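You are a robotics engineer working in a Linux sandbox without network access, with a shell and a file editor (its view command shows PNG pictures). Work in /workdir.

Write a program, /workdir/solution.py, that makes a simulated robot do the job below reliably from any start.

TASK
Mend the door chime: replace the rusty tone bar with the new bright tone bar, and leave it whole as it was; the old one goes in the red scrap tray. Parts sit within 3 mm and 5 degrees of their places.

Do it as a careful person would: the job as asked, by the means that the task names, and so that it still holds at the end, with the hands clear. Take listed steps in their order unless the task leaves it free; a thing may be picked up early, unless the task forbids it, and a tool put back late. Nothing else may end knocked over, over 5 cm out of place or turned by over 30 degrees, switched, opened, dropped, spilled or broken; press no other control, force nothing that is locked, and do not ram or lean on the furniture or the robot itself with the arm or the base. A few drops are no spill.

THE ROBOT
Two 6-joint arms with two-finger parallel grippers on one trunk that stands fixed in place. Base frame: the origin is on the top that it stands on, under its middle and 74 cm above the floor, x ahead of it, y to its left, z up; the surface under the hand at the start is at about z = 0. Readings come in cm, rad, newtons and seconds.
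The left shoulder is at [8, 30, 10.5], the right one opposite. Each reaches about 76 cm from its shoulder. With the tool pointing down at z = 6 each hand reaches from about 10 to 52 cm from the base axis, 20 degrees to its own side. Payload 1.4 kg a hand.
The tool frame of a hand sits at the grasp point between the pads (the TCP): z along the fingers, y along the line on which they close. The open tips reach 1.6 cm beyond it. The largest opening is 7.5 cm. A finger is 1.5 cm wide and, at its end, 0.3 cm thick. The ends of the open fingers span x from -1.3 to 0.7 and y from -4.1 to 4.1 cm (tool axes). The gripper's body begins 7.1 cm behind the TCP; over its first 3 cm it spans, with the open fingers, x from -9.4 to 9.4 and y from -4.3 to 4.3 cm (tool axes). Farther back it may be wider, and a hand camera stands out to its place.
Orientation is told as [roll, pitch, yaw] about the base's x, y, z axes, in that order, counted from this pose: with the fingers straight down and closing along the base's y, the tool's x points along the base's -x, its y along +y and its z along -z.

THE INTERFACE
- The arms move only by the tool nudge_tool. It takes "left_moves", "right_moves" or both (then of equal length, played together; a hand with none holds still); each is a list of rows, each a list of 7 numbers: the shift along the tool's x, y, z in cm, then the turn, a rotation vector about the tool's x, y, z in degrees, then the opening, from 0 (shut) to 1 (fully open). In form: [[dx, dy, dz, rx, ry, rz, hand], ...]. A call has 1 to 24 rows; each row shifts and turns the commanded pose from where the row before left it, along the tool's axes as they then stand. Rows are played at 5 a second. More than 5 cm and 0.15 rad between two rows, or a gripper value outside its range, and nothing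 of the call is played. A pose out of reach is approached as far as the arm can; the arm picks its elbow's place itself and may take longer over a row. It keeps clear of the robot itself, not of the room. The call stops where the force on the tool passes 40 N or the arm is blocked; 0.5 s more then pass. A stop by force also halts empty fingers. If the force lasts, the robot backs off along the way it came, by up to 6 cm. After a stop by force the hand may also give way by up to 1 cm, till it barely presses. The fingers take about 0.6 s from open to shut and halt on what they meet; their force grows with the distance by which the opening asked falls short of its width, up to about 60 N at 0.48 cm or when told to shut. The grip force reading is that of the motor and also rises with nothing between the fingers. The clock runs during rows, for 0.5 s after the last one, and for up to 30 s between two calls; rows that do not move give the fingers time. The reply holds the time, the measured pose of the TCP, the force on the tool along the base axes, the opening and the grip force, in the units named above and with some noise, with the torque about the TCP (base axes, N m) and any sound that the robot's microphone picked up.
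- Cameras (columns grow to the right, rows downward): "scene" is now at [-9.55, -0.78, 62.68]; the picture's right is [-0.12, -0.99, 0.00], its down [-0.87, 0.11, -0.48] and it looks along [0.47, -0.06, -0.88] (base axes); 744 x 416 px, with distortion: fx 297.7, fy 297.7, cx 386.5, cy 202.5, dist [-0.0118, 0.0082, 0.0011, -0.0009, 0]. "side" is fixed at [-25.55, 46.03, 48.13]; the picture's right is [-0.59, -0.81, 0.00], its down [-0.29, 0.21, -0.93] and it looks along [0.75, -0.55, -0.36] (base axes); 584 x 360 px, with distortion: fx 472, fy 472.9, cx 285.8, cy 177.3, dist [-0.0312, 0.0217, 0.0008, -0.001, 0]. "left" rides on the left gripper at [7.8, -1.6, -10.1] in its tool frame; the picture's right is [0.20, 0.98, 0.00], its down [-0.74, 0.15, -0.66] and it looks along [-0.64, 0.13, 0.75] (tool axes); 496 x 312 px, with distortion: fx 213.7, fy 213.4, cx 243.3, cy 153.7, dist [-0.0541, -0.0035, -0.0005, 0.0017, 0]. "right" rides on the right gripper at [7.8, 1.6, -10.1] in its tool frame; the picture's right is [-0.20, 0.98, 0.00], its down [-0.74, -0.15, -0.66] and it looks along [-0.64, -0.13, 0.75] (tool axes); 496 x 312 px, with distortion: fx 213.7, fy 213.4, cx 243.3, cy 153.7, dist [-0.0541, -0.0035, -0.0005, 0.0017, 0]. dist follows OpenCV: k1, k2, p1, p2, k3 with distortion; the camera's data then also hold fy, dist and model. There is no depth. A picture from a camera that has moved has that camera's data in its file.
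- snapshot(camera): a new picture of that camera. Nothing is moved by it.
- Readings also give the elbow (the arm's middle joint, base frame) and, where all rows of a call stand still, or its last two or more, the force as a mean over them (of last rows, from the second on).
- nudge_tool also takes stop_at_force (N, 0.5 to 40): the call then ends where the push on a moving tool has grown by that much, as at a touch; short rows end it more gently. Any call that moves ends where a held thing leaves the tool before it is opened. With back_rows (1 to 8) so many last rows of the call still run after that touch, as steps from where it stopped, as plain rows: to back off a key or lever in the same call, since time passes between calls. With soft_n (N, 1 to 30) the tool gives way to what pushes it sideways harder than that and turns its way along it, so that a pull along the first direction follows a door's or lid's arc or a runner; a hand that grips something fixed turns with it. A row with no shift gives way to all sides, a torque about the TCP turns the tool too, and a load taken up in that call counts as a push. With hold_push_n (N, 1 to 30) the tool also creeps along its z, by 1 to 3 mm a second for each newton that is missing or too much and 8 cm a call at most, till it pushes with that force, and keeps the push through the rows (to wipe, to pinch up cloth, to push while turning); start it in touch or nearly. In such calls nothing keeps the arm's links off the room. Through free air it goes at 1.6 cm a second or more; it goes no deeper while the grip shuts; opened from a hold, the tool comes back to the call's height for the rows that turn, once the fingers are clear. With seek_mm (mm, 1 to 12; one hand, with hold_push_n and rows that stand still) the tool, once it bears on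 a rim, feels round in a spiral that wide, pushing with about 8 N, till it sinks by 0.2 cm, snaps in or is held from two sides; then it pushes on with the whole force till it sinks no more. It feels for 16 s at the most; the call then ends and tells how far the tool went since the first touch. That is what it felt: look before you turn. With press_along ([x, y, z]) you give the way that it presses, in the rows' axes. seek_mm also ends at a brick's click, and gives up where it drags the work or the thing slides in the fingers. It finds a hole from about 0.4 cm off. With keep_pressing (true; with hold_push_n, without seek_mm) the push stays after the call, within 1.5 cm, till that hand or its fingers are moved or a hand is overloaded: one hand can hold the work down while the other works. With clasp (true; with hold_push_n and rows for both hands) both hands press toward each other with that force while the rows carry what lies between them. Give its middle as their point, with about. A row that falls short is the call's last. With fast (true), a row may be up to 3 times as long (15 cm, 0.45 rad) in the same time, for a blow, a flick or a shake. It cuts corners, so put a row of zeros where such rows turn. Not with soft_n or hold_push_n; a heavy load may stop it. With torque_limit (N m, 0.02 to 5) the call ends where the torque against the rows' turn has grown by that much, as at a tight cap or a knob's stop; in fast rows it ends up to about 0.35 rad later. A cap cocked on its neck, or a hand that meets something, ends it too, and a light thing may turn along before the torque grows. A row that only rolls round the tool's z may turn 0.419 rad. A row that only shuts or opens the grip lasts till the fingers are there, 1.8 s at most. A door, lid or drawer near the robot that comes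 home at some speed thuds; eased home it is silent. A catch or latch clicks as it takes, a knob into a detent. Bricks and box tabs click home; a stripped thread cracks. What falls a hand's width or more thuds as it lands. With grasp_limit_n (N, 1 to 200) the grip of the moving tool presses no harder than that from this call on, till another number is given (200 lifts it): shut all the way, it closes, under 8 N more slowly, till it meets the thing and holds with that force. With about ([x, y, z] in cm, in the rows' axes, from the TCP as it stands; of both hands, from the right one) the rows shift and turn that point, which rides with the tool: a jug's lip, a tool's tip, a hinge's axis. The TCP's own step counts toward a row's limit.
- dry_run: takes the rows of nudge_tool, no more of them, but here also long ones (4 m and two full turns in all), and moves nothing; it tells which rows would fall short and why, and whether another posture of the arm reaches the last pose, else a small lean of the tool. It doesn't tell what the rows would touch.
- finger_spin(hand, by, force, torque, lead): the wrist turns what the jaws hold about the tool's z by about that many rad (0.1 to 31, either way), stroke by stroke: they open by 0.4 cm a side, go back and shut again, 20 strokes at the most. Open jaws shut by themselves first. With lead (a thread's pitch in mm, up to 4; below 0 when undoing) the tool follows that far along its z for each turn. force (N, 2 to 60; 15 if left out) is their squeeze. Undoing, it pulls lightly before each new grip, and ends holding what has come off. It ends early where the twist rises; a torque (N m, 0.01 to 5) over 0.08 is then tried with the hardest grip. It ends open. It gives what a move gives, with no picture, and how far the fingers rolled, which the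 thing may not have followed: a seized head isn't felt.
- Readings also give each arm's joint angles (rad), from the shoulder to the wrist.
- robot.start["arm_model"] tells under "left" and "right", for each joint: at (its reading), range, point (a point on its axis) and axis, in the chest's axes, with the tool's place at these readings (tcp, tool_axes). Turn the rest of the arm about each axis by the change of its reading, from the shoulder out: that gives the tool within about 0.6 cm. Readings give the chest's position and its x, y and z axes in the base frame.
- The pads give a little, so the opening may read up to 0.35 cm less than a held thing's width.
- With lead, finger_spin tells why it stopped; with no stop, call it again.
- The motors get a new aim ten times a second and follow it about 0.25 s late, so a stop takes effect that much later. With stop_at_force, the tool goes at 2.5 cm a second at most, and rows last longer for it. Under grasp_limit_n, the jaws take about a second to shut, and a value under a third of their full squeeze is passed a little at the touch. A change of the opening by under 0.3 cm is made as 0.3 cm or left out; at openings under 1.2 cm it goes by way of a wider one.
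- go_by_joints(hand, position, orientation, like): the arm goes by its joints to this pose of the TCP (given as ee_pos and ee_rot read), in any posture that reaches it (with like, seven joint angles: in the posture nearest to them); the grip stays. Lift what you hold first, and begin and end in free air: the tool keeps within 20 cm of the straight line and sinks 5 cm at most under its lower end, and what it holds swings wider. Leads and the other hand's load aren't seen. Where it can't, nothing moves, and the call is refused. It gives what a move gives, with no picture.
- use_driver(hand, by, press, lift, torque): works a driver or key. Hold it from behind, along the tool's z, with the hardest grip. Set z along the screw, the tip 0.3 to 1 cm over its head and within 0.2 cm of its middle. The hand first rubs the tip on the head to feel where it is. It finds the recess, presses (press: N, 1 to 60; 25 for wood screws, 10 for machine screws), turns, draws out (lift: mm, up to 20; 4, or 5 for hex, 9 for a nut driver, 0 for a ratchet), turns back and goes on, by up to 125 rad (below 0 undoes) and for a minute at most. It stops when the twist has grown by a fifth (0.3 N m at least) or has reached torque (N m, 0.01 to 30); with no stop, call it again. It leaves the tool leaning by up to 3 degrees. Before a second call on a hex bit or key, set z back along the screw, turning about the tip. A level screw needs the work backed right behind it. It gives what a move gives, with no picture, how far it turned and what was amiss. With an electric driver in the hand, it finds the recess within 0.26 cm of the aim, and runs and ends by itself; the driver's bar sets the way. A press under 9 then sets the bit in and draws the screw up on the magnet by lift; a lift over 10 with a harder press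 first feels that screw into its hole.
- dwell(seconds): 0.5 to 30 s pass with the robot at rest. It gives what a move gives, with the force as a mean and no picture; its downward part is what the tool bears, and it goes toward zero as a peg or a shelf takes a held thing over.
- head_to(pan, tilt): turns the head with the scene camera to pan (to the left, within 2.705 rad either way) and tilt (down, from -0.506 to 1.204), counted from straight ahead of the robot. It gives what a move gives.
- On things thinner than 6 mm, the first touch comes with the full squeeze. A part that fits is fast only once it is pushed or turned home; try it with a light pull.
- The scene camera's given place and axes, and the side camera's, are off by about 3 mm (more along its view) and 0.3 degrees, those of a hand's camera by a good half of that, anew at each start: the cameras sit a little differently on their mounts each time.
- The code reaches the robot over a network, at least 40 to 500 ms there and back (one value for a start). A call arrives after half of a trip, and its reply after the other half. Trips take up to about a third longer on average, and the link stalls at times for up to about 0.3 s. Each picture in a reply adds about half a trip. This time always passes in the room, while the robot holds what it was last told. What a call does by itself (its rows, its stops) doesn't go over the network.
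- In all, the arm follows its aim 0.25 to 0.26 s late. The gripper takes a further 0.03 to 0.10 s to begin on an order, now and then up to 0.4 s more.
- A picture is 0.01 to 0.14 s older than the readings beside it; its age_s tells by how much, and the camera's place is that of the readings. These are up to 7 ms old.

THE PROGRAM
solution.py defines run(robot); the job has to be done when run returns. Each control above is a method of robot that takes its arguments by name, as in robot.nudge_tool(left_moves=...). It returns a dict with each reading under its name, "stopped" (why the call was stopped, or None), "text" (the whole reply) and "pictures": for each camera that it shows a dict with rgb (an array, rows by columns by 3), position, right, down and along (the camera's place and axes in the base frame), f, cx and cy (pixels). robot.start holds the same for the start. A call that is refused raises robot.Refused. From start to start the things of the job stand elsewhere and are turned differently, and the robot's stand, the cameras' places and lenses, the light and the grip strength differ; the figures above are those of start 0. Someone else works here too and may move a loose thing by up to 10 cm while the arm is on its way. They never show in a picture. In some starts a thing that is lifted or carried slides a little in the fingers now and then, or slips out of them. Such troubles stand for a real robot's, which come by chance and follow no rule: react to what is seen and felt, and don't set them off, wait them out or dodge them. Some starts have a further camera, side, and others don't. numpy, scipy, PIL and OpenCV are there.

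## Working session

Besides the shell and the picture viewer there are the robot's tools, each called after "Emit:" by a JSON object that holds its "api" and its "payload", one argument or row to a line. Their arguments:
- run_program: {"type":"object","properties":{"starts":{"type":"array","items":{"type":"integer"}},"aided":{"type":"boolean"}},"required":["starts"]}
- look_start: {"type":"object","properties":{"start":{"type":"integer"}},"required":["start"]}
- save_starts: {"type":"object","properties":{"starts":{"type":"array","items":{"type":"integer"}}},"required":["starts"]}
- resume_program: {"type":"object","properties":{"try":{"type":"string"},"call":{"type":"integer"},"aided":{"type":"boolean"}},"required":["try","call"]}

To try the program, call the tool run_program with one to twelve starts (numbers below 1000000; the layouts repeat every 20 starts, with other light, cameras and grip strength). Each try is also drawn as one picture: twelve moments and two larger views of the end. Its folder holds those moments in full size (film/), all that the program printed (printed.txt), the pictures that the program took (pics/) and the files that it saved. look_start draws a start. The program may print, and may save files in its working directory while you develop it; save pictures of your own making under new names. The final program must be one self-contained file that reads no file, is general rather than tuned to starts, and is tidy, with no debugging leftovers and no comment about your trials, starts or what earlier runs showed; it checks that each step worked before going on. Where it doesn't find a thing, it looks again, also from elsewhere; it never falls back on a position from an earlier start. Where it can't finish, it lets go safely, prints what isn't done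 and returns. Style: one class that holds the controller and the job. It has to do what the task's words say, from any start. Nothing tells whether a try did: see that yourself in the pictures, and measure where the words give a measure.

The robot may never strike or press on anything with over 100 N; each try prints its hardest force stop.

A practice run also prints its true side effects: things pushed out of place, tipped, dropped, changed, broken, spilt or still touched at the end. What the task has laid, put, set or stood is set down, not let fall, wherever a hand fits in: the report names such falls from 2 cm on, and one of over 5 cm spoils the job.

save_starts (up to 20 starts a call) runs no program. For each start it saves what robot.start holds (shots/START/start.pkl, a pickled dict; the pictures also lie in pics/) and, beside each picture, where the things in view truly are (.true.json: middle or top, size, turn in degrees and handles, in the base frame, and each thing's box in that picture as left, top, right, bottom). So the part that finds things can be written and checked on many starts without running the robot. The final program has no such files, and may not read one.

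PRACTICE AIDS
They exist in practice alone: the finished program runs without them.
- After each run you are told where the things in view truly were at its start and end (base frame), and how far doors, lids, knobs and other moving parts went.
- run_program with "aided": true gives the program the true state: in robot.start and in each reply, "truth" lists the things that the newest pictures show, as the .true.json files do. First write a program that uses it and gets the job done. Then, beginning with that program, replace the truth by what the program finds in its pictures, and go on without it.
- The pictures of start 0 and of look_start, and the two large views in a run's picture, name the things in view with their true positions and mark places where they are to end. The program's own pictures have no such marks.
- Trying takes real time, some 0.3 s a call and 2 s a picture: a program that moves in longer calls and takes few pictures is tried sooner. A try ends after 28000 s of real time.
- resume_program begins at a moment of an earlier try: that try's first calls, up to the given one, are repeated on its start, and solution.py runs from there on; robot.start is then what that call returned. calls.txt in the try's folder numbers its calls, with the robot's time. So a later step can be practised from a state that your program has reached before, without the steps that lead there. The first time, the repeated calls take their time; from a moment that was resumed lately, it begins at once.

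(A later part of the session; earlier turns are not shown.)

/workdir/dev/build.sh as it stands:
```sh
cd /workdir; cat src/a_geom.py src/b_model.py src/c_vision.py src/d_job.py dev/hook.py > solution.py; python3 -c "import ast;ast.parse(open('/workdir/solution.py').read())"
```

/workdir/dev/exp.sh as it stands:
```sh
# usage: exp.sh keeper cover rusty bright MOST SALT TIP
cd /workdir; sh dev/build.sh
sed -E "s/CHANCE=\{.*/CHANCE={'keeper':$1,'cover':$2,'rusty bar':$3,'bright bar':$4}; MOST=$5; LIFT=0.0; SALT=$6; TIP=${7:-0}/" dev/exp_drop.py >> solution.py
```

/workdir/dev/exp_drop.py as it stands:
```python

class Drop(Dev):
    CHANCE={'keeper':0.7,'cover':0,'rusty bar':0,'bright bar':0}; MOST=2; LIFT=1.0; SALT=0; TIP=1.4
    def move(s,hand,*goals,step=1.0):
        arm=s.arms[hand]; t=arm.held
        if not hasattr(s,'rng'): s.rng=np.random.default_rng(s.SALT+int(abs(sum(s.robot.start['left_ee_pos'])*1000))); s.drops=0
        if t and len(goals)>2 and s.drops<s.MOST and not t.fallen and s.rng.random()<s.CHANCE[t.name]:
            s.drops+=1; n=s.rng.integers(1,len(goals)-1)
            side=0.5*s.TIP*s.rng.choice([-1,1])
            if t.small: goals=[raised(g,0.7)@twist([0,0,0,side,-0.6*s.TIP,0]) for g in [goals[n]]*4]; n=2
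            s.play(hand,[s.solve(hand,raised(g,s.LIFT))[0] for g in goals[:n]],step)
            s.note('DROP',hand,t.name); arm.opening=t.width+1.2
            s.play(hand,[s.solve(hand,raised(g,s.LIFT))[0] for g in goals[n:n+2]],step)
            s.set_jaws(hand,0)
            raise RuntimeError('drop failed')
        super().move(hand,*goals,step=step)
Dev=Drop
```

```bash
cd /workdir; sed -i 's/^Dev=Drop/Drop.ATTEMPTS=22; Dev=Drop/' dev/exp_drop.py; sh dev/exp.sh 0 0 0.4 0.75 7 2 0; tail -2 solution.py
```

```text
        super().move(hand,*goals,step=step)
Drop.ATTEMPTS=22; Dev=Drop
```

Emit:
{"api": "run_program", "payload": {
  "starts": [34,21]
}}

```text
start 34: the program ran to its end; ended at 452 s after 417 calls; force stops 0; side effects: none; picture: runs/025_start34/film.png
truly, at the start (base frame, cm): bright tone bar middle [36.9, -33.5, 2.2], turned -90.0 degrees; chime cover middle [39.4, -8.0, 4.8], turned -90.0 degrees; red scrap tray top [37.4, 18.0, 1.5], turned -90.0 degrees; red scrap tray middle [37.4, 18.0, 2.7], turned -90.0 degrees; chime test plate middle [39.4, -8.0, 3.1], turned -90.0 degrees; chime repair board middle [43.4, -8.0, 1.0], turned -90.0 degrees; orange crew t-shirt middle [49.1, -56.1, 4.6], its own corners (two of the hem, then the upper outer ends) [[53.4, -46.3, 0.2], [51.5, -49.5, 0.2], [45.1, -46.5, 3.1], [46.5, -46.6, 0.4]], the middle of its top edge [47.0, -62.0, 7.9], 12% lying open; door chime leaflet middle [67.3, -8.0, 13.3], turned -90.0 degrees
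truly, at the end (base frame, cm): brass tone bar middle [43.4, -8.0, 3.8], turned -90.0 degrees; bright tone bar middle [35.4, -7.9, 3.8], turned -90.0 degrees; rubber keeper middle [35.4, -4.0, 4.7], turned -90.0 degrees; chime cover middle [39.4, -8.0, 4.8], turned -90.0 degrees; rusty tone bar middle [37.3, 18.3, 1.8], turned -91.0 degrees; red scrap tray top [37.4, 18.0, 1.5], turned -90.0 degrees; orange crew t-shirt middle [49.1, -56.1, 4.6], its own corners (two of the hem, then the upper outer ends) [[53.4, -46.3, 0.2], [51.5, -49.5, 0.2], [45.1, -46.5, 3.1], [46.5, -46.6, 0.4]], the middle of its top edge [47.0, -62.0, 7.9], 12% lying open; red scrap tray middle [37.4, 18.0, 2.7], turned -90.0 degrees; chime test plate middle [39.4, -8.0, 3.1], turned -90.0 degrees; chime repair board middle [43.4, -8.0, 1.0], turned -90.0 degrees
The rusty bar slipped out of the fingers.
The rusty bar slipped out of the fingers.
The rusty bar slipped out of the fingers.
The bright bar slipped out of the fingers.
The fingers did not get down beside the bright bar.
The fingers did not get down beside the bright bar.
The fingers did not get down beside the bright bar.
The bright bar slipped out of the fingers.
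The chime is mended.

start 21: the program ran to its end; ended at 452 s after 361 calls; force stops 0; side effects: none; picture: runs/025_start21/film.png
truly, at the start (base frame, cm): bright tone bar middle [31.9, -38.5, 2.2], turned -90.0 degrees; chime cover middle [34.4, -13.0, 4.8], turned -90.0 degrees; red scrap tray top [32.4, 13.0, 1.5], turned -90.0 degrees; chime test plate middle [34.4, -13.0, 3.1], turned -90.0 degrees; chime repair board middle [38.4, -13.0, 1.0], turned -90.0 degrees; red scrap tray middle [32.4, 13.0, 2.7], turned -90.0 degrees; door chime leaflet middle [62.9, -10.8, 13.3], turned -92.0 degrees; orange crew t-shirt middle [44.1, -61.1, 4.6], its own corners (two of the hem, then the upper outer ends) [[48.4, -51.3, 0.2], [46.5, -54.5, 0.2], [40.1, -51.5, 3.1], [41.5, -51.6, 0.4]], the middle of its top edge [42.0, -67.0, 7.9], 12% lying open
truly, at the end (base frame, cm): brass tone bar middle [38.4, -13.0, 3.8], turned -90.0 degrees; bright tone bar middle [30.4, -12.9, 3.8], turned -89.0 degrees; rubber keeper middle [38.4, -9.0, 4.7], turned -90.0 degrees; rubber keeper middle [38.4, -17.0, 4.7], turned -90.0 degrees; rubber keeper middle [30.4, -9.0, 4.7], turned -90.0 degrees; rubber keeper middle [30.4, -17.0, 4.7], turned -89.0 degrees; chime cover middle [34.4, -13.0, 4.8], turned -90.0 degrees; rusty tone bar middle [32.3, 13.0, 1.8], turned -90.0 degrees; red scrap tray top [32.4, 13.0, 1.5], turned -90.0 degrees; orange crew t-shirt middle [44.1, -61.1, 4.6], its own corners (two of the hem, then the upper outer ends) [[48.4, -51.3, 0.2], [46.5, -54.5, 0.2], [40.1, -51.5, 3.1], [41.5, -51.6, 0.4]], the middle of its top edge [42.0, -67.0, 7.9], 12% lying open; red scrap tray middle [32.4, 13.0, 2.7], turned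 -90.0 degrees; chime test plate middle [34.4, -13.0, 3.1], turned -90.0 degrees; chime repair board middle [38.4, -13.0, 1.0], turned -90.0 degrees
The rusty bar slipped out of the fingers.
The rusty bar slipped out of the fingers.
The bright bar slipped out of the fingers.
The bright bar slipped out of the fingers.
The chime is mended.
```

```bash
cd /workdir && ls && ls src dev && wc -l src/*.py && cat dev/build.sh dev/exp.sh dev/hook.py
```

```text
dev
pics
runs
shots
solution.py
src
src_v1
src_v2
start0
dev:
ba.py
base.py
build.sh
crops.py
draw.py
e1.py
e2.py
e3.py
edit.py
err.py
exp.sh
exp_drop.py
exp_gap.py
exp_keeper.py
fing.py
forces.py
gap.py
hook.py
kin.py
m1.py
m2.py
model0.py
mont.py
replay.py
sol.py
stiff.py
sum.sh
t1.py
t2.py
t3.py
t5.py
t6.py
t7.py
t8.py
t9.py
texts.py
vis0.py
z1.py
z2.py
z3.py

src:
a_geom.py
b_model.py
c_vision.py
d_job.py
   81 src/a_geom.py
  139 src/b_model.py
  370 src/c_vision.py
  868 src/d_job.py
 1458 total
cd /workdir; cat src/a_geom.py src/b_model.py src/c_vision.py src/d_job.py dev/hook.py > solution.py; python3 -c "import ast;ast.parse(open('/workdir/solution.py').read())"
# usage: exp.sh keeper cover rusty bright MOST SALT TIP
cd /workdir; sh dev/build.sh
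sed -E "s/CHANCE=\{.*/CHANCE={'keeper':$1,'cover':$2,'rusty bar':$3,'bright bar':$4}; MOST=$5; LIFT=0.0; SALT=$6; TIP=${7:-0}/" dev/exp_drop.py >> solution.py


# ---- development hook
import pickle as _pickle, time as _time, traceback as _tb
class Tap:
    def __init__(s,robot):
        s._r=robot; s.start=robot.start; s.Refused=robot.Refused; s.calls=[]; s.lines=[]; s.n=0
    def __getattr__(s,name):
        def call(**kw):
            s.n+=1
            try: r=getattr(s._r,name)(**kw)
            except s.Refused as e:
                s.calls.append((name,kw,str(e))); s.lines.append('%3d REFUSED %s'%(s.n,e)); raise
            s.calls.append((name,kw,r))
            if r.get('stopped'): s.lines.append('%3d   STOP %s'%(s.n,r['stopped'][:130]))
            if r.get('heard'): s.lines.append('%3d   HEARD %s'%(s.n,r['heard']))
            return r
        return call
def _f(a,n=2): return '['+' '.join('%.*f'%(n,x) for x in a)+']'
class Dev(ChimeRepair):
    keep=None
    def rel(s,T):
        x=untwist(inv(s.chime)@T); return _f(x[:3])+_f(np.degrees(x[3:]),1)
    def note(s,kind,*a):
        st=s.state
        if kind=='look':
            h,v,f=a; txt='%s sc %.2f sup %.0f x %s%s g %s'%(h,f.score,f.support,_f(f.x[:3]),_f(np.degrees(f.x[3:]),1),_f(v.gain,1))
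            if s.keep is not None: s.keep[s.robot.n]=(v,[f])
        elif kind in('see','held'):
            t,v,f=a; txt='%s sc %.2f sup %.0f at %s x %s%s'%(t.name,f.score,f.support,s.rel(v.camera@f.T),_f(f.x[:3]),_f(np.degrees(f.x[3:]),1))
            if s.keep is not None: s.keep.setdefault(s.robot.n,(v,[]))[1].append(f)
        elif kind!='TURN' and a and isinstance(a[0],str) and a[0] in s.arms:
            h=a[0]; arm=s.arms[h]; T=s.tool(h)
            txt='%s tip %s lead %s F %s w %.2f'%(h[0],_f(apply(inv(s.chime)@T,FINGERTIP)),_f(arm.aim[:3,3]-s.reading(h)[:3,3]),_f(st[h+'_contact_force'],1),st[h+'_width'])
            if arm.held: txt+=' thing '+s.rel(T@arm.held.in_hand)
            if len(a)>1 and isinstance(a[1],np.ndarray): txt+=' off '+_f(T[:3,3]-a[1])
            else: txt+=' '+' '.join(map(str,a[1:]))
        else: txt=' '.join(map(str,a))
        s.robot.lines.append('%3d %5.1f %s %s'%(s.robot.n,st['t'],kind,txt))
def run(robot):
    tap=Tap(robot)
    try: Dev(tap).run()
    except Exception: tap.lines.append(_tb.format_exc()); print('CRASH',_tb.format_exc()[-300:])
    finally:
        open('log.txt','w').write('\n'.join(tap.lines)+'\n')
        def slim(r):
            if isinstance(r,dict) and r.get('pictures'):
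                r=dict(r); r['pictures']={c:{**p,'rgb':cv2.imencode('.png',p['rgb'])[1]} for c,p in r['pictures'].items()}
            return r
        _pickle.dump((slim(robot.start),[(n,k,slim(r)) for n,k,r in tap.calls]),open('calls.pkl','wb'))
```

```bash
cd /workdir && cat src/a_geom.py src/b_model.py
```

```text
"""Mend the door chime: cover off, keepers off, rusty bar to the scrap tray, then all back with the bright bar.

Lengths are in cm, poses are 4 x 4 matrices in the base frame. Things are found by fitting the edges of simple
solid models to the pictures; the same fits keep correcting the arms' readings.
"""
from itertools import product
from types import SimpleNamespace as Record

import cv2
import numpy as np
from numpy.linalg import inv, norm
from scipy.optimize import linprog
from scipy.spatial.transform import Rotation

# ------------------------------------------------------------------------------------------------ geometry

FINGERS_DOWN = np.diag([-1.0, 1.0, -1.0])


def pose(position=(0, 0, 0), axes=None):
    T = np.eye(4)
    T[:3, 3] = position
    if axes is not None:
        T[:3, :3] = axes
    return T


def flat_pose(position=(0, 0, 0), yaw=0.0):
    return pose(position, Rotation.from_euler("z", yaw).as_matrix())


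def yaw_of(T):
    """Heading of a thing, told by its long (y) axis."""
    return np.arctan2(-T[0, 1], T[1, 1])


def lean_of(T):
    """Angle in degrees between a thing's z axis and the vertical."""
    return np.degrees(np.arccos(np.clip(T[2, 2], -1, 1)))


def raised(T, height):
    return pose((0, 0, height)) @ T


def apply(T, points):
    return np.asarray(points, float) @ T[:3, :3].T + T[:3, 3]


def twist(x):
    """The pose for a shift x[:3] and a rotation vector x[3:]."""
    return pose(x[:3], Rotation.from_rotvec(x[3:]).as_matrix())


def untwist(T):
    return np.r_[T[:3, 3], Rotation.from_matrix(T[:3, :3]).as_rotvec()]


def gap(A, B, lever=10):
    """How far two poses differ, with each rad of turn counted as that many cm."""
    return norm(untwist(inv(A) @ B) * np.repeat([1, lever], 3))


def between(A, B, share):
    """A pose on the way between two tool poses; the hand never turns through facing backward."""
    a, b = (Rotation.from_matrix(T[:3, :3] @ FINGERS_DOWN).as_euler("ZXY") for T in (A, B))
    axes = Rotation.from_euler("ZXY", a + share * (b - a)).as_matrix() @ FINGERS_DOWN
    return pose(A[:3, 3] + share * (B - A)[:3, 3], axes)


def crossing(eyes, points):
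    """The point nearest to the lines from each eye through its point."""
    sights = (points - eyes) / norm(points - eyes, axis=1)[:, None]
    across = np.eye(3) - sights[:, :, None] * sights[:, None] * 0.999
    return np.linalg.solve(across.sum(0), np.einsum("nij,nj->i", across, points))


def spread(shifts, degrees):
    """Covariance of a twist from its standard deviations."""
    return np.diag(np.r_[shifts, np.radians(degrees)] ** 2)


# -------------------------------------------------------------------------------------------------- models

TABLE, WOOD, SLATE, CREAM = (70, 100, 140), (165, 132, 82), (62, 74, 72), (175, 175, 163)
WHITE, RUBBER, BRASS, RUST = (195, 195, 200), (42, 42, 46), (125, 88, 18), (105, 55, 28)
STEEL, ZINC, RED, LABEL = (185, 188, 210), (125, 125, 130), (160, 28, 38), (185, 180, 150)


def block(half_x, half_y, z, colour, at=(0, 0), top=1.0, foot=0.0, shiny=False):
    """A box; top and foot weigh its upper edges and, where a side is in view, its lower ones.

    A shiny solid may show lighter or darker than what lies behind it.
    """
    return Record(low=np.array([at[0] - half_x, at[1] - half_y, z[0]], float), radius=0.0, top=top, foot=foot,
                  high=np.array([at[0] + half_x, at[1] + half_y, z[1]], float), colour=np.array(colour, float),
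                  shiny=shiny)


def post(radius, z, colour, at=(0, 0), top=1.0, foot=0.0, shiny=False):
    """An upright cylinder; one of no height stands for a hole."""
    solid = block(radius, radius, z, colour, at, top, foot, shiny)
    solid.radius = radius
    return solid


def shifted(body, by):
    return [Record(**{**vars(solid), "low": solid.low + by, "high": solid.high + by}) for solid in body]


def corners(solid):
    return np.array(list(product(*zip(solid.low, solid.high))))


BOARD_TOP, PLATE_TOP, BASE_TOP, BAR_SEAT, PIN_TOP = 1.2, 1.9, 2.5, 3.6, 5.05
BAR_THICKNESS, BAR_X, PIN_Y, COVER_SEAT, COVER_ROOF, TRAY_FLOOR = 0.3, -4.0, 4.0, 2.0, 4.2, 0.3
KEEPER_SEAT, KEEPER_MIDDLE, RESTS = BAR_SEAT + BAR_THICKNESS, np.array([0, 0, 0.75]), (-2.5, -25.5, 2.0)
TURNING_PLACES, HANDOVER_PLACE = [(5, -23, BOARD_TOP), (9, -23, BOARD_TOP)], (0, 5.3, BASE_TOP)
UNDER_PLUNGERS = (2.3, 2.2, 4.0)  # within this of the chime's origin, the solenoid's plungers are overhead

# The repair board and the chime that stands on it. Their origin is on the table under the chime's middle, with y
# along the bars.
BOARD = [
    block(60, 90, (-1, 0), TABLE, top=0),
    block(13.2, 34.9, (0, BOARD_TOP), WOOD, (4, 0), top=0.5),
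    *(block(2.45, 0.35, (BOARD_TOP, RESTS[2]), WOOD, (RESTS[0], RESTS[1] + y), top=0) for y in (-2.2, 2.2)),
    block(1.0, 6.0, (BOARD_TOP, BOARD_TOP + 0.01), LABEL, (-7.85, -26.5), top=0),
]
KEEP_OUT = [block(13, 12, (0, 14), TABLE, (10, -50.5)), block(10, 24, (0, 27), TABLE, (28, 0))]  # not the job's
CHIME = [
    block(6.0, 9.47, (PLATE_TOP, BASE_TOP), CREAM),
    block(8.5, 14.5, (BOARD_TOP, PLATE_TOP), SLATE),
    block(2.5, 0.9, (PLATE_TOP, 2.8), BRASS, (0, -12.6), top=0.2),
    post(0.5, (2.8, 3.3), WHITE, (0, -12.6), top=0),
    block(1.3, 2.8, (BASE_TOP, 5.0), ZINC, top=0),
    block(1.1, 8.0, (BAR_SEAT, KEEPER_SEAT), BRASS, (-BAR_X, 0)),
    *(post(0.78, (KEEPER_SEAT, 5.3), RUBBER, (-BAR_X, y), top=0.3) for y in (-PIN_Y, PIN_Y)),
    *(post(0.72, (BASE_TOP, BAR_SEAT), RUBBER, (BAR_X, y), top=0) for y in (-PIN_Y, PIN_Y)),
    *(post(0.3, (BAR_SEAT, PIN_TOP), ZINC, (BAR_X, y), top=0) for y in (-PIN_Y, PIN_Y)),
]

# The loose things, each with its origin in the middle of its underside.
COVER = [
    block(6.43, 9.92, (0, COVER_ROOF), WHITE, top=0.4),
    block(1.8, 6.9, (COVER_ROOF, 5.6), WHITE, top=0),
    block(0.3, 6.0, (5.6, 5.62), BRASS),
    *(block(0.12, 8.5, (COVER_ROOF, COVER_ROOF + 0.01), RUBBER, (side * (2.8 + 0.8 * i), 0))
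      for side in (-1, 1) for i in range(4)),
]
KEEPER = [post(0.78, (0, 1.4), RUBBER, foot=0.7)]
BAR_HOLES = [post(0.38, (BAR_THICKNESS, BAR_THICKNESS + 0.01), RUBBER, (0, y), top=0.4, shiny=True)
             for y in (-PIN_Y, PIN_Y)]
RUSTY_BAR = [block(1.1, 6.75, (0, BAR_THICKNESS), RUST, foot=0.6), *BAR_HOLES]
BRIGHT_BAR = [block(1.1, 6.75, (0, BAR_THICKNESS), STEEL, shiny=True), *BAR_HOLES]
TRAY = [
    block(5.35, 8.3, (0, TRAY_FLOOR), RED, top=0),
    *(block(0.15, 8.3, (0, 2.9), RED, (x, 0), foot=0.3) for x in (-5.2, 5.2)),
    *(block(5.35, 0.15, (0, 2.9), RED, (0, y), foot=0.3) for y in (-8.15, 8.15)),
]

# The hand, in the tool frame. The finger is the one at +y, measured from its gripping face.
FINGERTIP = np.array([0.2, 0.0, 1.6])
FINGER_EDGES = np.array([[(0.70, 0.31, 1.06), (0.69, 0.64, -0.75)], [(0.69, 0.88, -1.56), (0.67, 2.11, -4.47)],
                         [(-3.90, 0.12, -2.28), (-1.60, -0.02, 0.20)]])
FINGER_HULL = np.array([(0.7, 0, 1.6), (-0.3, 0, 1.6), (0.7, 0.3, 1.55), (-0.3, 0.3, 1.55), (0.7, 0.5, 0.3),
                        (-1.6, 0, 0.2), (0.7, 0.8, -1), (-3.3, 0.1, -1.7), (0.7, 2.5, -5.3), (0.7, 2.5, -7),
                        (0.7, 0, -7), (-5.0, 0.1, -3.6), (-4.4, 2.5, -6.3), (-9.4, 0.1, -7.4), (-9.4, 2.5, -8)])
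PALM_HULL = np.array(list(product((-3, 0.8), (-4.8, 4.8), (-6.4, -9))))
CAMERA_HULL = np.array(list(product((6.5, 9.4), (-3.5, 0, 3.5), (-8.5, -12))))
TILTS = range(-35, 36, 10)  # degrees by which it may lean with the fingertips just over a flat top


def fingers(width):
    return [(FINGER_HULL + [0, width / 2, 0]) * [1, side, 1] for side in (-1, 1)]


def hand_points(width):
    """Points of the hand that may meet something first."""
    pairs = np.triu_indices(len(FINGER_HULL))
    return np.vstack([CAMERA_HULL, *((hull[:, None] + hull)[pairs] / 2 for hull in fingers(width))])


def hand_pose(tip, yaw, tilt, lean=0):
    """The tool's pose with its fingertips at tip. Its body leans by tilt degrees to the camera's side and by lean
    degrees to the left of that."""
    axes = Rotation.from_euler("ZXY", [yaw, -np.radians(lean), -np.radians(tilt)]).as_matrix() @ FINGERS_DOWN
    return pose(tip - axes @ FINGERTIP, axes)


def top_level(scene, points, grow=0.0):
    """The height of the highest solid within grow of each point's place; scene holds (body, pose)."""
    level = np.zeros(points.shape[:-1])
    for body, T in scene:
        back = flat_pose(yaw=-yaw_of(T))
        places = points[..., :2] @ back[:2, :2].T
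        for solid in body:
            box = apply(back @ T, corners(solid))
            inside = ((places > box.min(0)[:2] - grow) & (places < box.max(0)[:2] + grow)).all(-1)
            level = np.maximum(level, inside * box[:, 2].max())
    return level


def at_rest(plan, scene, T):
    """How a flat thing with that solid's outline comes to lie on the scene when it is let down at T."""
    half = plan.high[:2]
    rim = np.array(list(product(*(np.linspace(-0.9 * size, 0.9 * size, 2 * int(size) + 1) for size in half), [0])))
    rim = rim[(abs(rim[:, :2]) > half - 1.5).any(1)]
    level = top_level(scene, apply(T, rim), 0.15)
    x, y, z = linprog([0, 0, 1], -rim - [0, 0, 1], -level, bounds=[(-0.5, 0.5), (-0.5, 0.5), (0, None)]).x
    return flat_pose((*T[:2, 3], z), yaw_of(T)) @ twist([0, 0, 0, np.arcsin(y), -np.arcsin(x), 0])


def keeper_pose(middle, bearing, lean):
    """The pose of a keeper whose closed end leans by that many degrees toward the bearing."""
    return pose(middle, Rotation.from_euler("ZY", [bearing, np.radians(lean)]).as_matrix()) @ pose(-KEEPER_MIDDLE)


def keeper_poses(middle, count):
    """A keeper standing, and lying along that many bearings."""
    return [keeper_pose(middle, 0, 0), *(keeper_pose(middle, i * np.pi / count, 90) for i in range(count))]
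```

```bash
cd /workdir && cat src/c_vision.py
```

```text
# -------------------------------------------------------------------------------------------------- vision

def make_view(picture):
    """A picture with its lens data; `camera` is the camera's pose, `free` masks out the robot's own hand."""
    axes = np.array([picture["right"], picture["down"], picture["along"]], float).T
    return Record(rgb=np.asarray(picture["rgb"], np.float32), free=np.ones(picture["rgb"].shape[:2], bool),
                  camera=pose(picture["position"], Rotation.from_matrix(axes).as_matrix()), gain=np.ones(3),
                  focal=np.array([picture["f"], picture.get("fy", picture["f"])]),
                  centre=np.array([picture["cx"], picture["cy"]]),
                  dist=np.array(picture.get("dist", np.zeros(5)), float))


def project(view, points):
    """Pixels of points given in the camera's frame."""
    z = np.maximum(points[..., 2], 0.5)
    x, y = np.clip(points[..., 0] / z, -1.7, 1.7), np.clip(points[..., 1] / z, -1.2, 1.2)
    k1, k2, p1, p2, k3 = view.dist
    r = x * x + y * y
    radial = 1 + r * (k1 + r * (k2 + r * k3))
    bent = [x * radial + 2 * p1 * x * y + p2 * (r + 2 * x * x), y * radial + p1 * (r + 2 * y * y) + 2 * p2 * x * y]
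    return np.stack(bent, -1) * view.focal + view.centre


def rays(view, pixels):
    """Lines of sight, in the camera's frame and scaled to depth 1."""
    K = np.array([[view.focal[0], 0, view.centre[0]], [0, view.focal[1], view.centre[1]], [0, 0, 1]])
    flat = cv2.undistortPoints(np.asarray(pixels, float).reshape(-1, 1, 2), K, view.dist)[:, 0]
    return np.c_[flat, np.ones(len(flat))]


def sample(image, pixels):
    """Values of an image at a two-dimensional array of pixels."""
    pixels = pixels.astype(np.float32)
    return cv2.remap(image, pixels[..., 0], pixels[..., 1], cv2.INTER_LINEAR, borderMode=cv2.BORDER_REPLICATE)


def in_sight(view, pixels, border=3):
    height, width = view.free.shape
    u, v = np.rint(pixels[..., 0]).astype(int), np.rint(pixels[..., 1]).astype(int)
    inside = (u >= border) & (u < width - border) & (v >= border) & (v < height - border)
    return inside & view.free[np.clip(v, 0, height - 1), np.clip(u, 0, width - 1)]


def mask_hand(view, mount, width):
    """Marks the pixels that the camera's own gripper covers."""
    covered = np.zeros(view.free.shape, np.uint8)
    for hull in [PALM_HULL, *fingers(width)]:
        pixels = np.rint(project(view, apply(inv(mount), hull))).astype(np.int32)
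        cv2.fillConvexPoly(covered, cv2.convexHull(pixels), 1)
    view.free = cv2.dilate(covered, np.ones((5, 5), np.uint8)) == 0


def cast(scene, sights):
    """Depth and colour of what each line of sight meets; scene holds (body, pose in the camera's frame)."""
    depth, colour = np.full(len(sights), np.inf), np.full((len(sights), 3), np.nan)
    for body, T in scene:
        eye, ray = inv(T)[:3, 3], sights @ T[:3, :3] + 1e-12
        for solid in body:
            a, b = (solid.low - eye) / ray, (solid.high - eye) / ray
            enter, leave = np.minimum(a, b), np.maximum(a, b)
            if solid.radius:
                off = (eye - (solid.low + solid.high) / 2)[:2]
                square, half = (ray[:, :2] ** 2).sum(1), ray[:, :2] @ off
                gap = half ** 2 - square * (off @ off - solid.radius ** 2)
                root = np.sqrt(np.maximum(gap, 0))
                enter[:, :2] = np.where(gap > 0, (-half - root) / square, np.inf)[:, None]
                leave[:, :2] = ((root - half) / square)[:, None]
            t = enter.max(1)
            hit = (t > 0) & (t < leave.min(1)) & (t < depth)
            depth[hit] = t[hit]
            colour[hit] = solid.colour * np.where(enter[hit, 2] < t[hit], 0.8, 1.0)[:, None]
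    return depth, colour


def segment(a, b, gap, weight):
    """Rows of (point, direction, weight) along a straight edge."""
    a, b = np.array(a, float), np.array(b, float)
    length = norm(b - a)
    count = int(np.clip(round(length / gap), 3, 40))
    share = (np.arange(count)[:, None] + 0.5) / count
    return np.c_[a + share * (b - a), np.tile(np.r_[(b - a) / length, weight], (count, 1))]


def outline(solid, eye, gap):
    """Rows of (point, direction, weight, shiny) along a solid's outline as seen from eye."""
    (x0, y0, z0), (x1, y1, z1) = solid.low, solid.high
    painted = z1 - z0 < 0.05
    rows = []
    if solid.radius:
        middle = (solid.low + solid.high)[:2] / 2
        to_eye = eye[:2] - middle
        for angle in np.linspace(0, 2 * np.pi, 28, endpoint=False):
            out = np.array([np.cos(angle), np.sin(angle)])
            near = to_eye @ out > solid.radius
            upper = to_eye @ out > -0.5 if painted else near != (eye[2] > z1)
            lower = not painted and near != (eye[2] < z0)
            rows.append([[*(middle + solid.radius * out), z, -out[1], out[0], 0, weight]
                         for z, weight in ((z1, solid.top * upper), (z0, solid.foot * lower))])
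        if not painted and norm(to_eye) > 1.2 * solid.radius:
            for side in (-1, 1):
                angle = np.arctan2(to_eye[1], to_eye[0]) + side * np.arccos(solid.radius / norm(to_eye))
                x, y = middle + solid.radius * np.array([np.cos(angle), np.sin(angle)])
                rows.append(segment((x, y, z0), (x, y, z1), gap / 3, solid.top))
    else:
        ring = [(x0, y0), (x1, y0), (x1, y1), (x0, y1), (x0, y0)]
        for i, near in enumerate([eye[1] < y0, eye[0] > x1, eye[1] > y1, eye[0] < x0]):
            z, weight = (z0, solid.foot) if near and not painted and not solid.shiny else (z1, solid.top)
            rows.append(segment((*ring[i], z), (*ring[i + 1], z), gap, weight))
    rows = np.vstack(rows)
    return np.c_[rows, np.full(len(rows), solid.shiny)]


def edge_pixels(view, T, points, directions):
    """Pixels of edge points, and the unit vectors along and across the edge there."""
    pixels = project(view, apply(T, points))
    along = project(view, apply(T, points + 0.01 * directions)) - pixels
    along /= norm(along, axis=1)[:, None] + 1e-12
    return pixels, along, along[:, ::-1] * [1, -1]


def visible_edges(view, body, T, others, gap_px=7):
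    """The edge points of a body that should show, each with the way the colour should change across it."""
    gap = gap_px * max(norm(T[:3, 3]), 12) / view.focal[0]
    rows = np.vstack([outline(solid, inv(T)[:3, 3], gap) for solid in body if solid.top])
    pixels, _, across = edge_pixels(view, T, rows[:, :3], rows[:, 3:6])
    depth = apply(T, rows[:, :3])[:, 2]
    keep = in_sight(view, pixels) & (depth > 2) & (rows[:, 6] > 0)
    rows, pixels, across, depth = rows[keep], pixels[keep], across[keep], depth[keep]
    change = np.zeros((len(rows), 3))
    if len(rows):
        sights = rays(view, np.vstack([pixels, pixels + 0.6 * across, pixels - 0.6 * across]))
        met, colour = cast([(body, T), *others], sights)
        _, one_side, other_side = np.split(colour, 3)
        change, grey = one_side - other_side, one_side + other_side
        hue = change - grey * ((change * grey).sum(1) / (grey * grey).sum(1))[:, None]
        change = np.where((norm(hue, axis=1) > np.maximum(0.65 * norm(change, axis=1), 35))[:, None], hue, change)
        change = np.where(rows[:, 7:], 50, change) * (met[:len(rows)] > depth - 0.15)[:, None]
    keep = norm(change, axis=1) > 35
    return Record(points=rows[keep, :3], directions=rows[keep, 3:6], weights=rows[keep, 6], shiny=rows[keep, 7] > 0,
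                  change=change[keep] / norm(change[keep], axis=1)[:, None])


def contrast(edges, change):
    """How strongly colour changes, given for each edge point along the last axis but one, speak for that edge."""
    return np.where(edges.shiny, 0.8 * norm(change, axis=-1), (change * edges.change).sum(-1))


def edge_offsets(view, edges, T, reach):
    """For each edge point: how many pixels across it the picture's edge lies, and how clear that is (0 to 1)."""
    pixels, along, across = edge_pixels(view, T, edges.points, edges.directions)
    steps = np.arange(-reach - 2.5, reach + 2.6, 0.5)
    lines = pixels[:, None] + steps[None, :, None] * across[:, None]
    colours = sum(sample(view.rgb, lines + shift * along[:, None]) for shift in (-1.2, 0, 1.2)) / 3
    taps = np.arange(-4, 5) * 0.5
    kernel = taps * np.exp(-taps ** 2)
    change = cv2.filter2D(colours, -1, (kernel / (kernel @ taps))[None].astype(np.float32))[:, 4:-4]
    slope = contrast(edges, change.transpose(1, 0, 2)).T
    steps, middle = steps[5:-5], slope[:, 1:-1]
    peak = (middle > slope[:, :-2]) & (middle >= slope[:, 2:])
    merit = peak * np.sqrt(np.maximum(middle, 0)) * np.exp(-0.5 * (steps / (1.2 * reach)) ** 2)
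    best, row = merit.argmax(1), np.arange(len(merit))
    a, b, c = slope[row, best], slope[row, best + 1], slope[row, best + 2]
    found = (merit.max(1) > 0) & (b > 3.5)
    offsets = found * (steps[best] + 0.25 * (a - c) / np.minimum(a - 2 * b + c, -1e-6))
    found &= in_sight(view, pixels + offsets[:, None] * across)
    return pixels, across, offsets, found * np.clip(b / 15, 0, 1)


def refine(view, edges_at, T0, pivot, cov, x=None, reaches=(6, 4, 2.5, 1.5, 1.5)):
    """Fits the pose T0 (camera's frame) to the picture's edges by a twist x about pivot, with prior covariance cov."""
    x = np.zeros(6) if x is None else x.copy()
    rest, prior = inv(pivot) @ T0, inv(cov)
    for turn, reach in enumerate(reaches):
        T = pivot @ twist(x) @ rest
        if turn in (0, 2):
            edges = edges_at(T)
        if len(edges.points) < 6:
            return Record(T=T0, x=np.zeros(6), cov=cov, score=0.0, ends=0.0, support=0.0)
        pixels, across, offsets, clear = edge_offsets(view, edges, T, reach)
        moved = [project(view, apply(pivot @ twist(x + 1e-4 * unit) @ rest, edges.points)) for unit in np.eye(6)]
        J = ((np.array(moved) - pixels) * across).sum(2).T / 1e-4
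        step = np.zeros(6)
        for scale in np.array([0.7, 0.45, 0.3, 0.3]) * reach:
            weights = clear * edges.weights / (1 + ((offsets - J @ step) / scale) ** 2) ** 2 / 0.6 ** 2
            information = J.T @ (J * weights[:, None]) + prior
            step = np.linalg.solve(information, J.T @ (weights * offsets) - prior @ x)
        x += step
    matched = (clear > 0) & (abs(offsets - J @ step) < 1)
    support, crosswise = edges.weights @ matched, edges.weights * edges.directions[:, 0] ** 2
    return Record(T=pivot @ twist(x) @ rest, x=x, cov=inv(information), score=support / edges.weights.sum(),
                  ends=crosswise @ matched / (crosswise.sum() + 0.5), support=support, edges=edges, matched=matched)


def fit(view, body, T0, pivot, cov, others=(), count=1200):
    """Like refine, for a body that may lie well off T0: a random search within cov gives the starting points."""
    def edges_at(T, gap_px=7):
        return visible_edges(view, body, T, others, gap_px)

    starts = [np.zeros(6)]
    edges = edges_at(T0, 12)
    if len(edges.points) >= 6:
        root, random = np.linalg.cholesky(cov), np.random.default_rng(0)
        points = apply(inv(pivot) @ T0, edges.points)
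        across = edge_pixels(view, T0, edges.points, edges.directions)[2]
        draws = random.normal(size=(count, 6))
        for blur, scatter, survivors in ((4, 0.3, 60), (2.5, 0.12, 30), (1.5, 0, 0)):
            image, x = cv2.GaussianBlur(view.rgb, (0, 0), 0.8 * blur), draws @ root.T
            turns = Rotation.from_rotvec(x[:, 3:]).as_matrix()
            pixels = project(view, apply(pivot, points @ turns.transpose(0, 2, 1) + x[:, None, :3]))
            change = sample(image, pixels + blur * across) - sample(image, pixels - blur * across)
            merit = (np.tanh(contrast(edges, change) / 40) * in_sight(view, pixels)) @ edges.weights
            draws = draws[np.argsort(0.004 * (draws ** 2).sum(1) - merit / edges.weights.sum())]
            if survivors:
                draws = np.repeat(draws[:survivors], count // survivors, 0) + scatter * random.normal(size=(count, 6))
        starts += list(draws[:30:10] @ root.T)
    fits = [refine(view, edges_at, T0, pivot, cov, x) for x in starts]
    return max(fits, key=lambda one: one.score * min(1, one.support / 15) - 0.004 * one.x @ inv(cov) @ one.x)


def finger_edges(width):
    """The outline of both fingers, for finding how a hand camera sits on its mount."""
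    rows = np.vstack([segment(*((ends + [0, width / 2, 0]) * [1, side, 1])[::side], 0.25, 1.0)
                      for side in (-1, 1) for ends in FINGER_EDGES])
    return Record(points=rows[:, :3], directions=rows[:, 3:6], weights=4 * rows[:, 6], shiny=False,
                  change=np.full((len(rows), 3), 3 ** -0.5))


def colour_gain(view, scene):
    """How much brighter each colour channel is than in the models."""
    height, width = view.free.shape
    pixels = np.stack(np.meshgrid(np.arange(6, width, 12), np.arange(6, height, 12)), -1)[view.free[6::12, 6::12]]
    depth, expected = cast(scene, rays(view, pixels))
    known = np.isfinite(depth) & (expected[:, 0] >= expected[:, 2] - 10)
    if known.sum() < 20:
        return np.ones(3)
    return np.median((view.rgb[pixels[known, 1], pixels[known, 0]] + 5) / (expected[known] + 5), axis=0)


def likeness(colours, model):
    """From 0 to 1, how well colours fit a model's colour, which may lie in shadow."""
    off = np.log(colours + 12) - np.log(np.asarray(model) + 12.0)
    shade = off.mean(-1)
    tint = ((off - shade[..., None]) ** 2).sum(-1)
    return np.nan_to_num(np.exp(-tint / (2 * 0.2 ** 2) - (shade + 0.1) ** 2 / (2 * 0.4 ** 2)))


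def colour_share(view, colour, points, scene):
    """For each point, from 0 to 1: how much the picture shows that colour there rather than the scene's."""
    points = apply(inv(view.camera), points)
    pixels = project(view, points)
    colours = sample(cv2.GaussianBlur(view.rgb, (0, 0), 0.7), pixels) / view.gain
    behind = cast([(body, inv(view.camera) @ T) for body, T in scene], points.reshape(-1, 3))[1]
    alike = likeness(colours, colour)
    alike /= alike + likeness(colours, behind.reshape(colours.shape)) + 0.15
    return np.where(in_sight(view, pixels) & (points[..., 2] > 2), alike, np.nan)


def open_end(view, T):
    """Above 0 if the picture speaks for a keeper at T having its hole where the model has it, below 0 if against."""
    T = inv(view.camera) @ T
    facing = T[:3, 2] @ T[:3, 3] / norm(T[:3, 3])
    angles = np.linspace(0, 2 * np.pi, 12, endpoint=False)
    circle = np.c_[np.cos(angles), np.sin(angles), np.zeros(12)]
    pixels = project(view, apply(T, np.array([0.14 * circle, 0.55 * circle]) + (facing < 0) * 2 * KEEPER_MIDDLE))
    if abs(facing) < 0.5 or not in_sight(view, pixels).all():
        return 0.0
    middle, rim = sample(cv2.GaussianBlur(view.rgb, (0, 0), 0.7), pixels).mean(2) + 3
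    return facing * (0.72 - middle.min() / np.median(rim))


def grid(middle, radius, cell):
    axis = np.arange(-int(radius / cell), int(radius / cell) + 1) * cell
    return np.stack(np.meshgrid(middle[0] + axis, middle[1] + axis, indexing="ij"), -1)


def peaks(score, places, apart, count=4):
    """Indices of the highest scores that lie that far apart."""
    found = []
    while len(found) < count and score.max() > 0.15:
        found.append(np.unravel_index(score.argmax(), score.shape))
        score = score * (norm(places - places[found[-1]], axis=-1) > apart)
    return found


def sweep(view, plan, scene, middle, radius):
    """Likely poses, best first, of a thing with that box's colour and outline resting on the scene near middle."""
    half = (plan.high - plan.low)[:2] / 2
    cell, rim = np.clip(half[0] / 5, 0.2, 0.5), max(0.7, 0.25 * half[0])
    reach = norm(half) + 1.4 * rim + cell
    places, kernel_places = grid(middle, radius + reach, cell), grid((0, 0), reach, cell)
    level = top_level(scene, places)
    alike = np.nan_to_num(colour_share(view, plan.colour, np.dstack([places, level + plan.high[2]]), scene), nan=0.25)
    yaws, scores = np.radians(np.arange(-90, 90, 5)), []
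    for yaw in yaws:
        beyond = (abs(kernel_places @ flat_pose(yaw=yaw)[:2, :2]) - half).max(-1)
        inner, ring = beyond < 0, (beyond > 0.4 * rim) & (beyond < 1.4 * rim)
        kernel = inner / inner.sum() - ring / ring.sum()
        scores.append(cv2.filter2D(alike.astype(np.float32), -1, kernel.astype(np.float32)))
    score, best_yaw = np.max(scores, 0) * (norm(places - middle[:2], axis=-1) < radius), np.argmax(scores, 0)
    return [flat_pose((*places[at], level[at]), yaws[best_yaw[at]])
            for at in peaks(score, places, max(1.5 * half[0], 0.5 * half[1]))]


def dark_spots(view, scene, middle, radius):
    """Likely places, best first, of a keeper's middle: unexplained dark spots that stand out to nearly all sides."""
    places = grid(middle, radius, 0.25)
    points = np.dstack([places, top_level(scene, places) + KEEPER_MIDDLE[2]])
    seen = apply(inv(view.camera), points)
    sights = seen / norm(seen, axis=-1)[..., None]
    across = np.cross(sights, (0, 1, 0))
    across /= norm(across, axis=-1)[..., None]
    ways = [across * np.cos(angle) + np.cross(sights, across) * np.sin(angle) for angle in np.arange(12) * np.pi / 6]
    image = cv2.GaussianBlur(view.rgb, (0, 0), 0.9) / view.gain.astype(np.float32)
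    inner = np.array([sample(image, project(view, seen + 0.45 * way)) for way in ways[::2]])
    rings = np.array([sample(image, project(view, seen + 1.35 * way)) for way in ways])
    change = np.log(rings + 12) - np.log(inner.mean(0) + 12)
    shade = change.mean(-1)
    stands_out = np.percentile(np.maximum(shade, 0) + 2 * norm(change - shade[..., None], axis=-1), 20, axis=0)
    expected = cast([(body, inv(view.camera) @ T) for body, T in scene], seen.reshape(-1, 3))[1]
    unexplained = ~(expected.max(1) <= max(RUBBER)).reshape(shade.shape[1:])
    score = np.tanh(3 * stands_out) * np.sqrt(likeness(inner, 1.2 * np.array(RUBBER)).mean(0)) * unexplained
    score *= in_sight(view, project(view, seen)) & (seen[..., 2] > 2)
    return [points[at] for at in peaks(score, places, 2.0, 6)]


# ---------------------------------------------------------------------------------------------- arm model

def forward(model, chest, joints):
    """The tool's pose at these joint readings, its Jacobian in the tool's axes, and each joint's share of sag."""
    T, points, axes = chest, [], []
    for at, point, axis, angle in zip(model["at"], model["point"], model["axis"], joints):
        points.append(apply(T, point))
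        axes.append(T[:3, :3] @ axis)
        turn = Rotation.from_rotvec(np.array(axis) * (angle - at)).as_matrix()
        T = T @ pose(point - turn @ point, turn)
    T = T @ pose(model["tcp"], Rotation.from_matrix(np.array(model["tool_axes"]).T).as_matrix())
    swing = np.cross(axes, T[:3, 3] - np.array(points))
    return T, np.c_[swing @ T[:3, :3], axes @ T[:3, :3]].T, -swing[:, 2] / 30


def inverse(model, chest, goal, joints, spare):
    """Joint readings, spare rad inside their ranges, that bring the tool nearest to goal, and by how far (cm, with
    turns counted in) they miss it. At the end of a range the tool leans rather than leave its place."""
    low, high = np.array(model["range"], float).T
    low, high = low + spare * (high > low), high - spare * (high > low)
    weights = np.array([1, 1, 1, 12, 12, 12.0])
    for _ in range(40):
        T, J, _ = forward(model, chest, joints)
        miss, J = untwist(inv(T) @ goal) * weights, J * weights[:, None] * (high > low)
        for _ in range(2):
            step = np.linalg.solve(J.T @ J + np.eye(len(joints)), J.T @ miss)
            J *= np.where(step > 0, joints < high, joints > low)
        before, joints = joints, np.clip(joints + step / max(1, abs(step).max() / 0.4), low, high)
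        if abs(joints - before).max() < 2e-4:
            break
    return joints, norm(miss)


def error_map(model, chest, joints):
    """How joint offsets, sag, a shift of the base, one of the tool and loose play move the tool off its reading."""
    T, J, sag = forward(model, chest, joints)
    return np.c_[J, J * sag, np.r_[T[:3, :3].T, np.zeros((3, 3))], np.eye(6), np.eye(6)]


STIFFNESS = np.array([8000, 8000, 8000, 8000, 1000, 1000, 1000.0])  # of the joints, in N cm per rad
MOST_YIELD = 0.18  # rad; a joint that lags more counts as blocked
PLAY = spread((0.06, 0.06, 0.05), (0.12, 0.12, 0.12))
ERROR_PRIOR = np.diag(np.r_[[0.03] * 7, [0.015] * 7, [0.7] * 3, [0.25] * 3, [0.004] * 3, np.sqrt(np.diag(PLAY))] ** 2)
```

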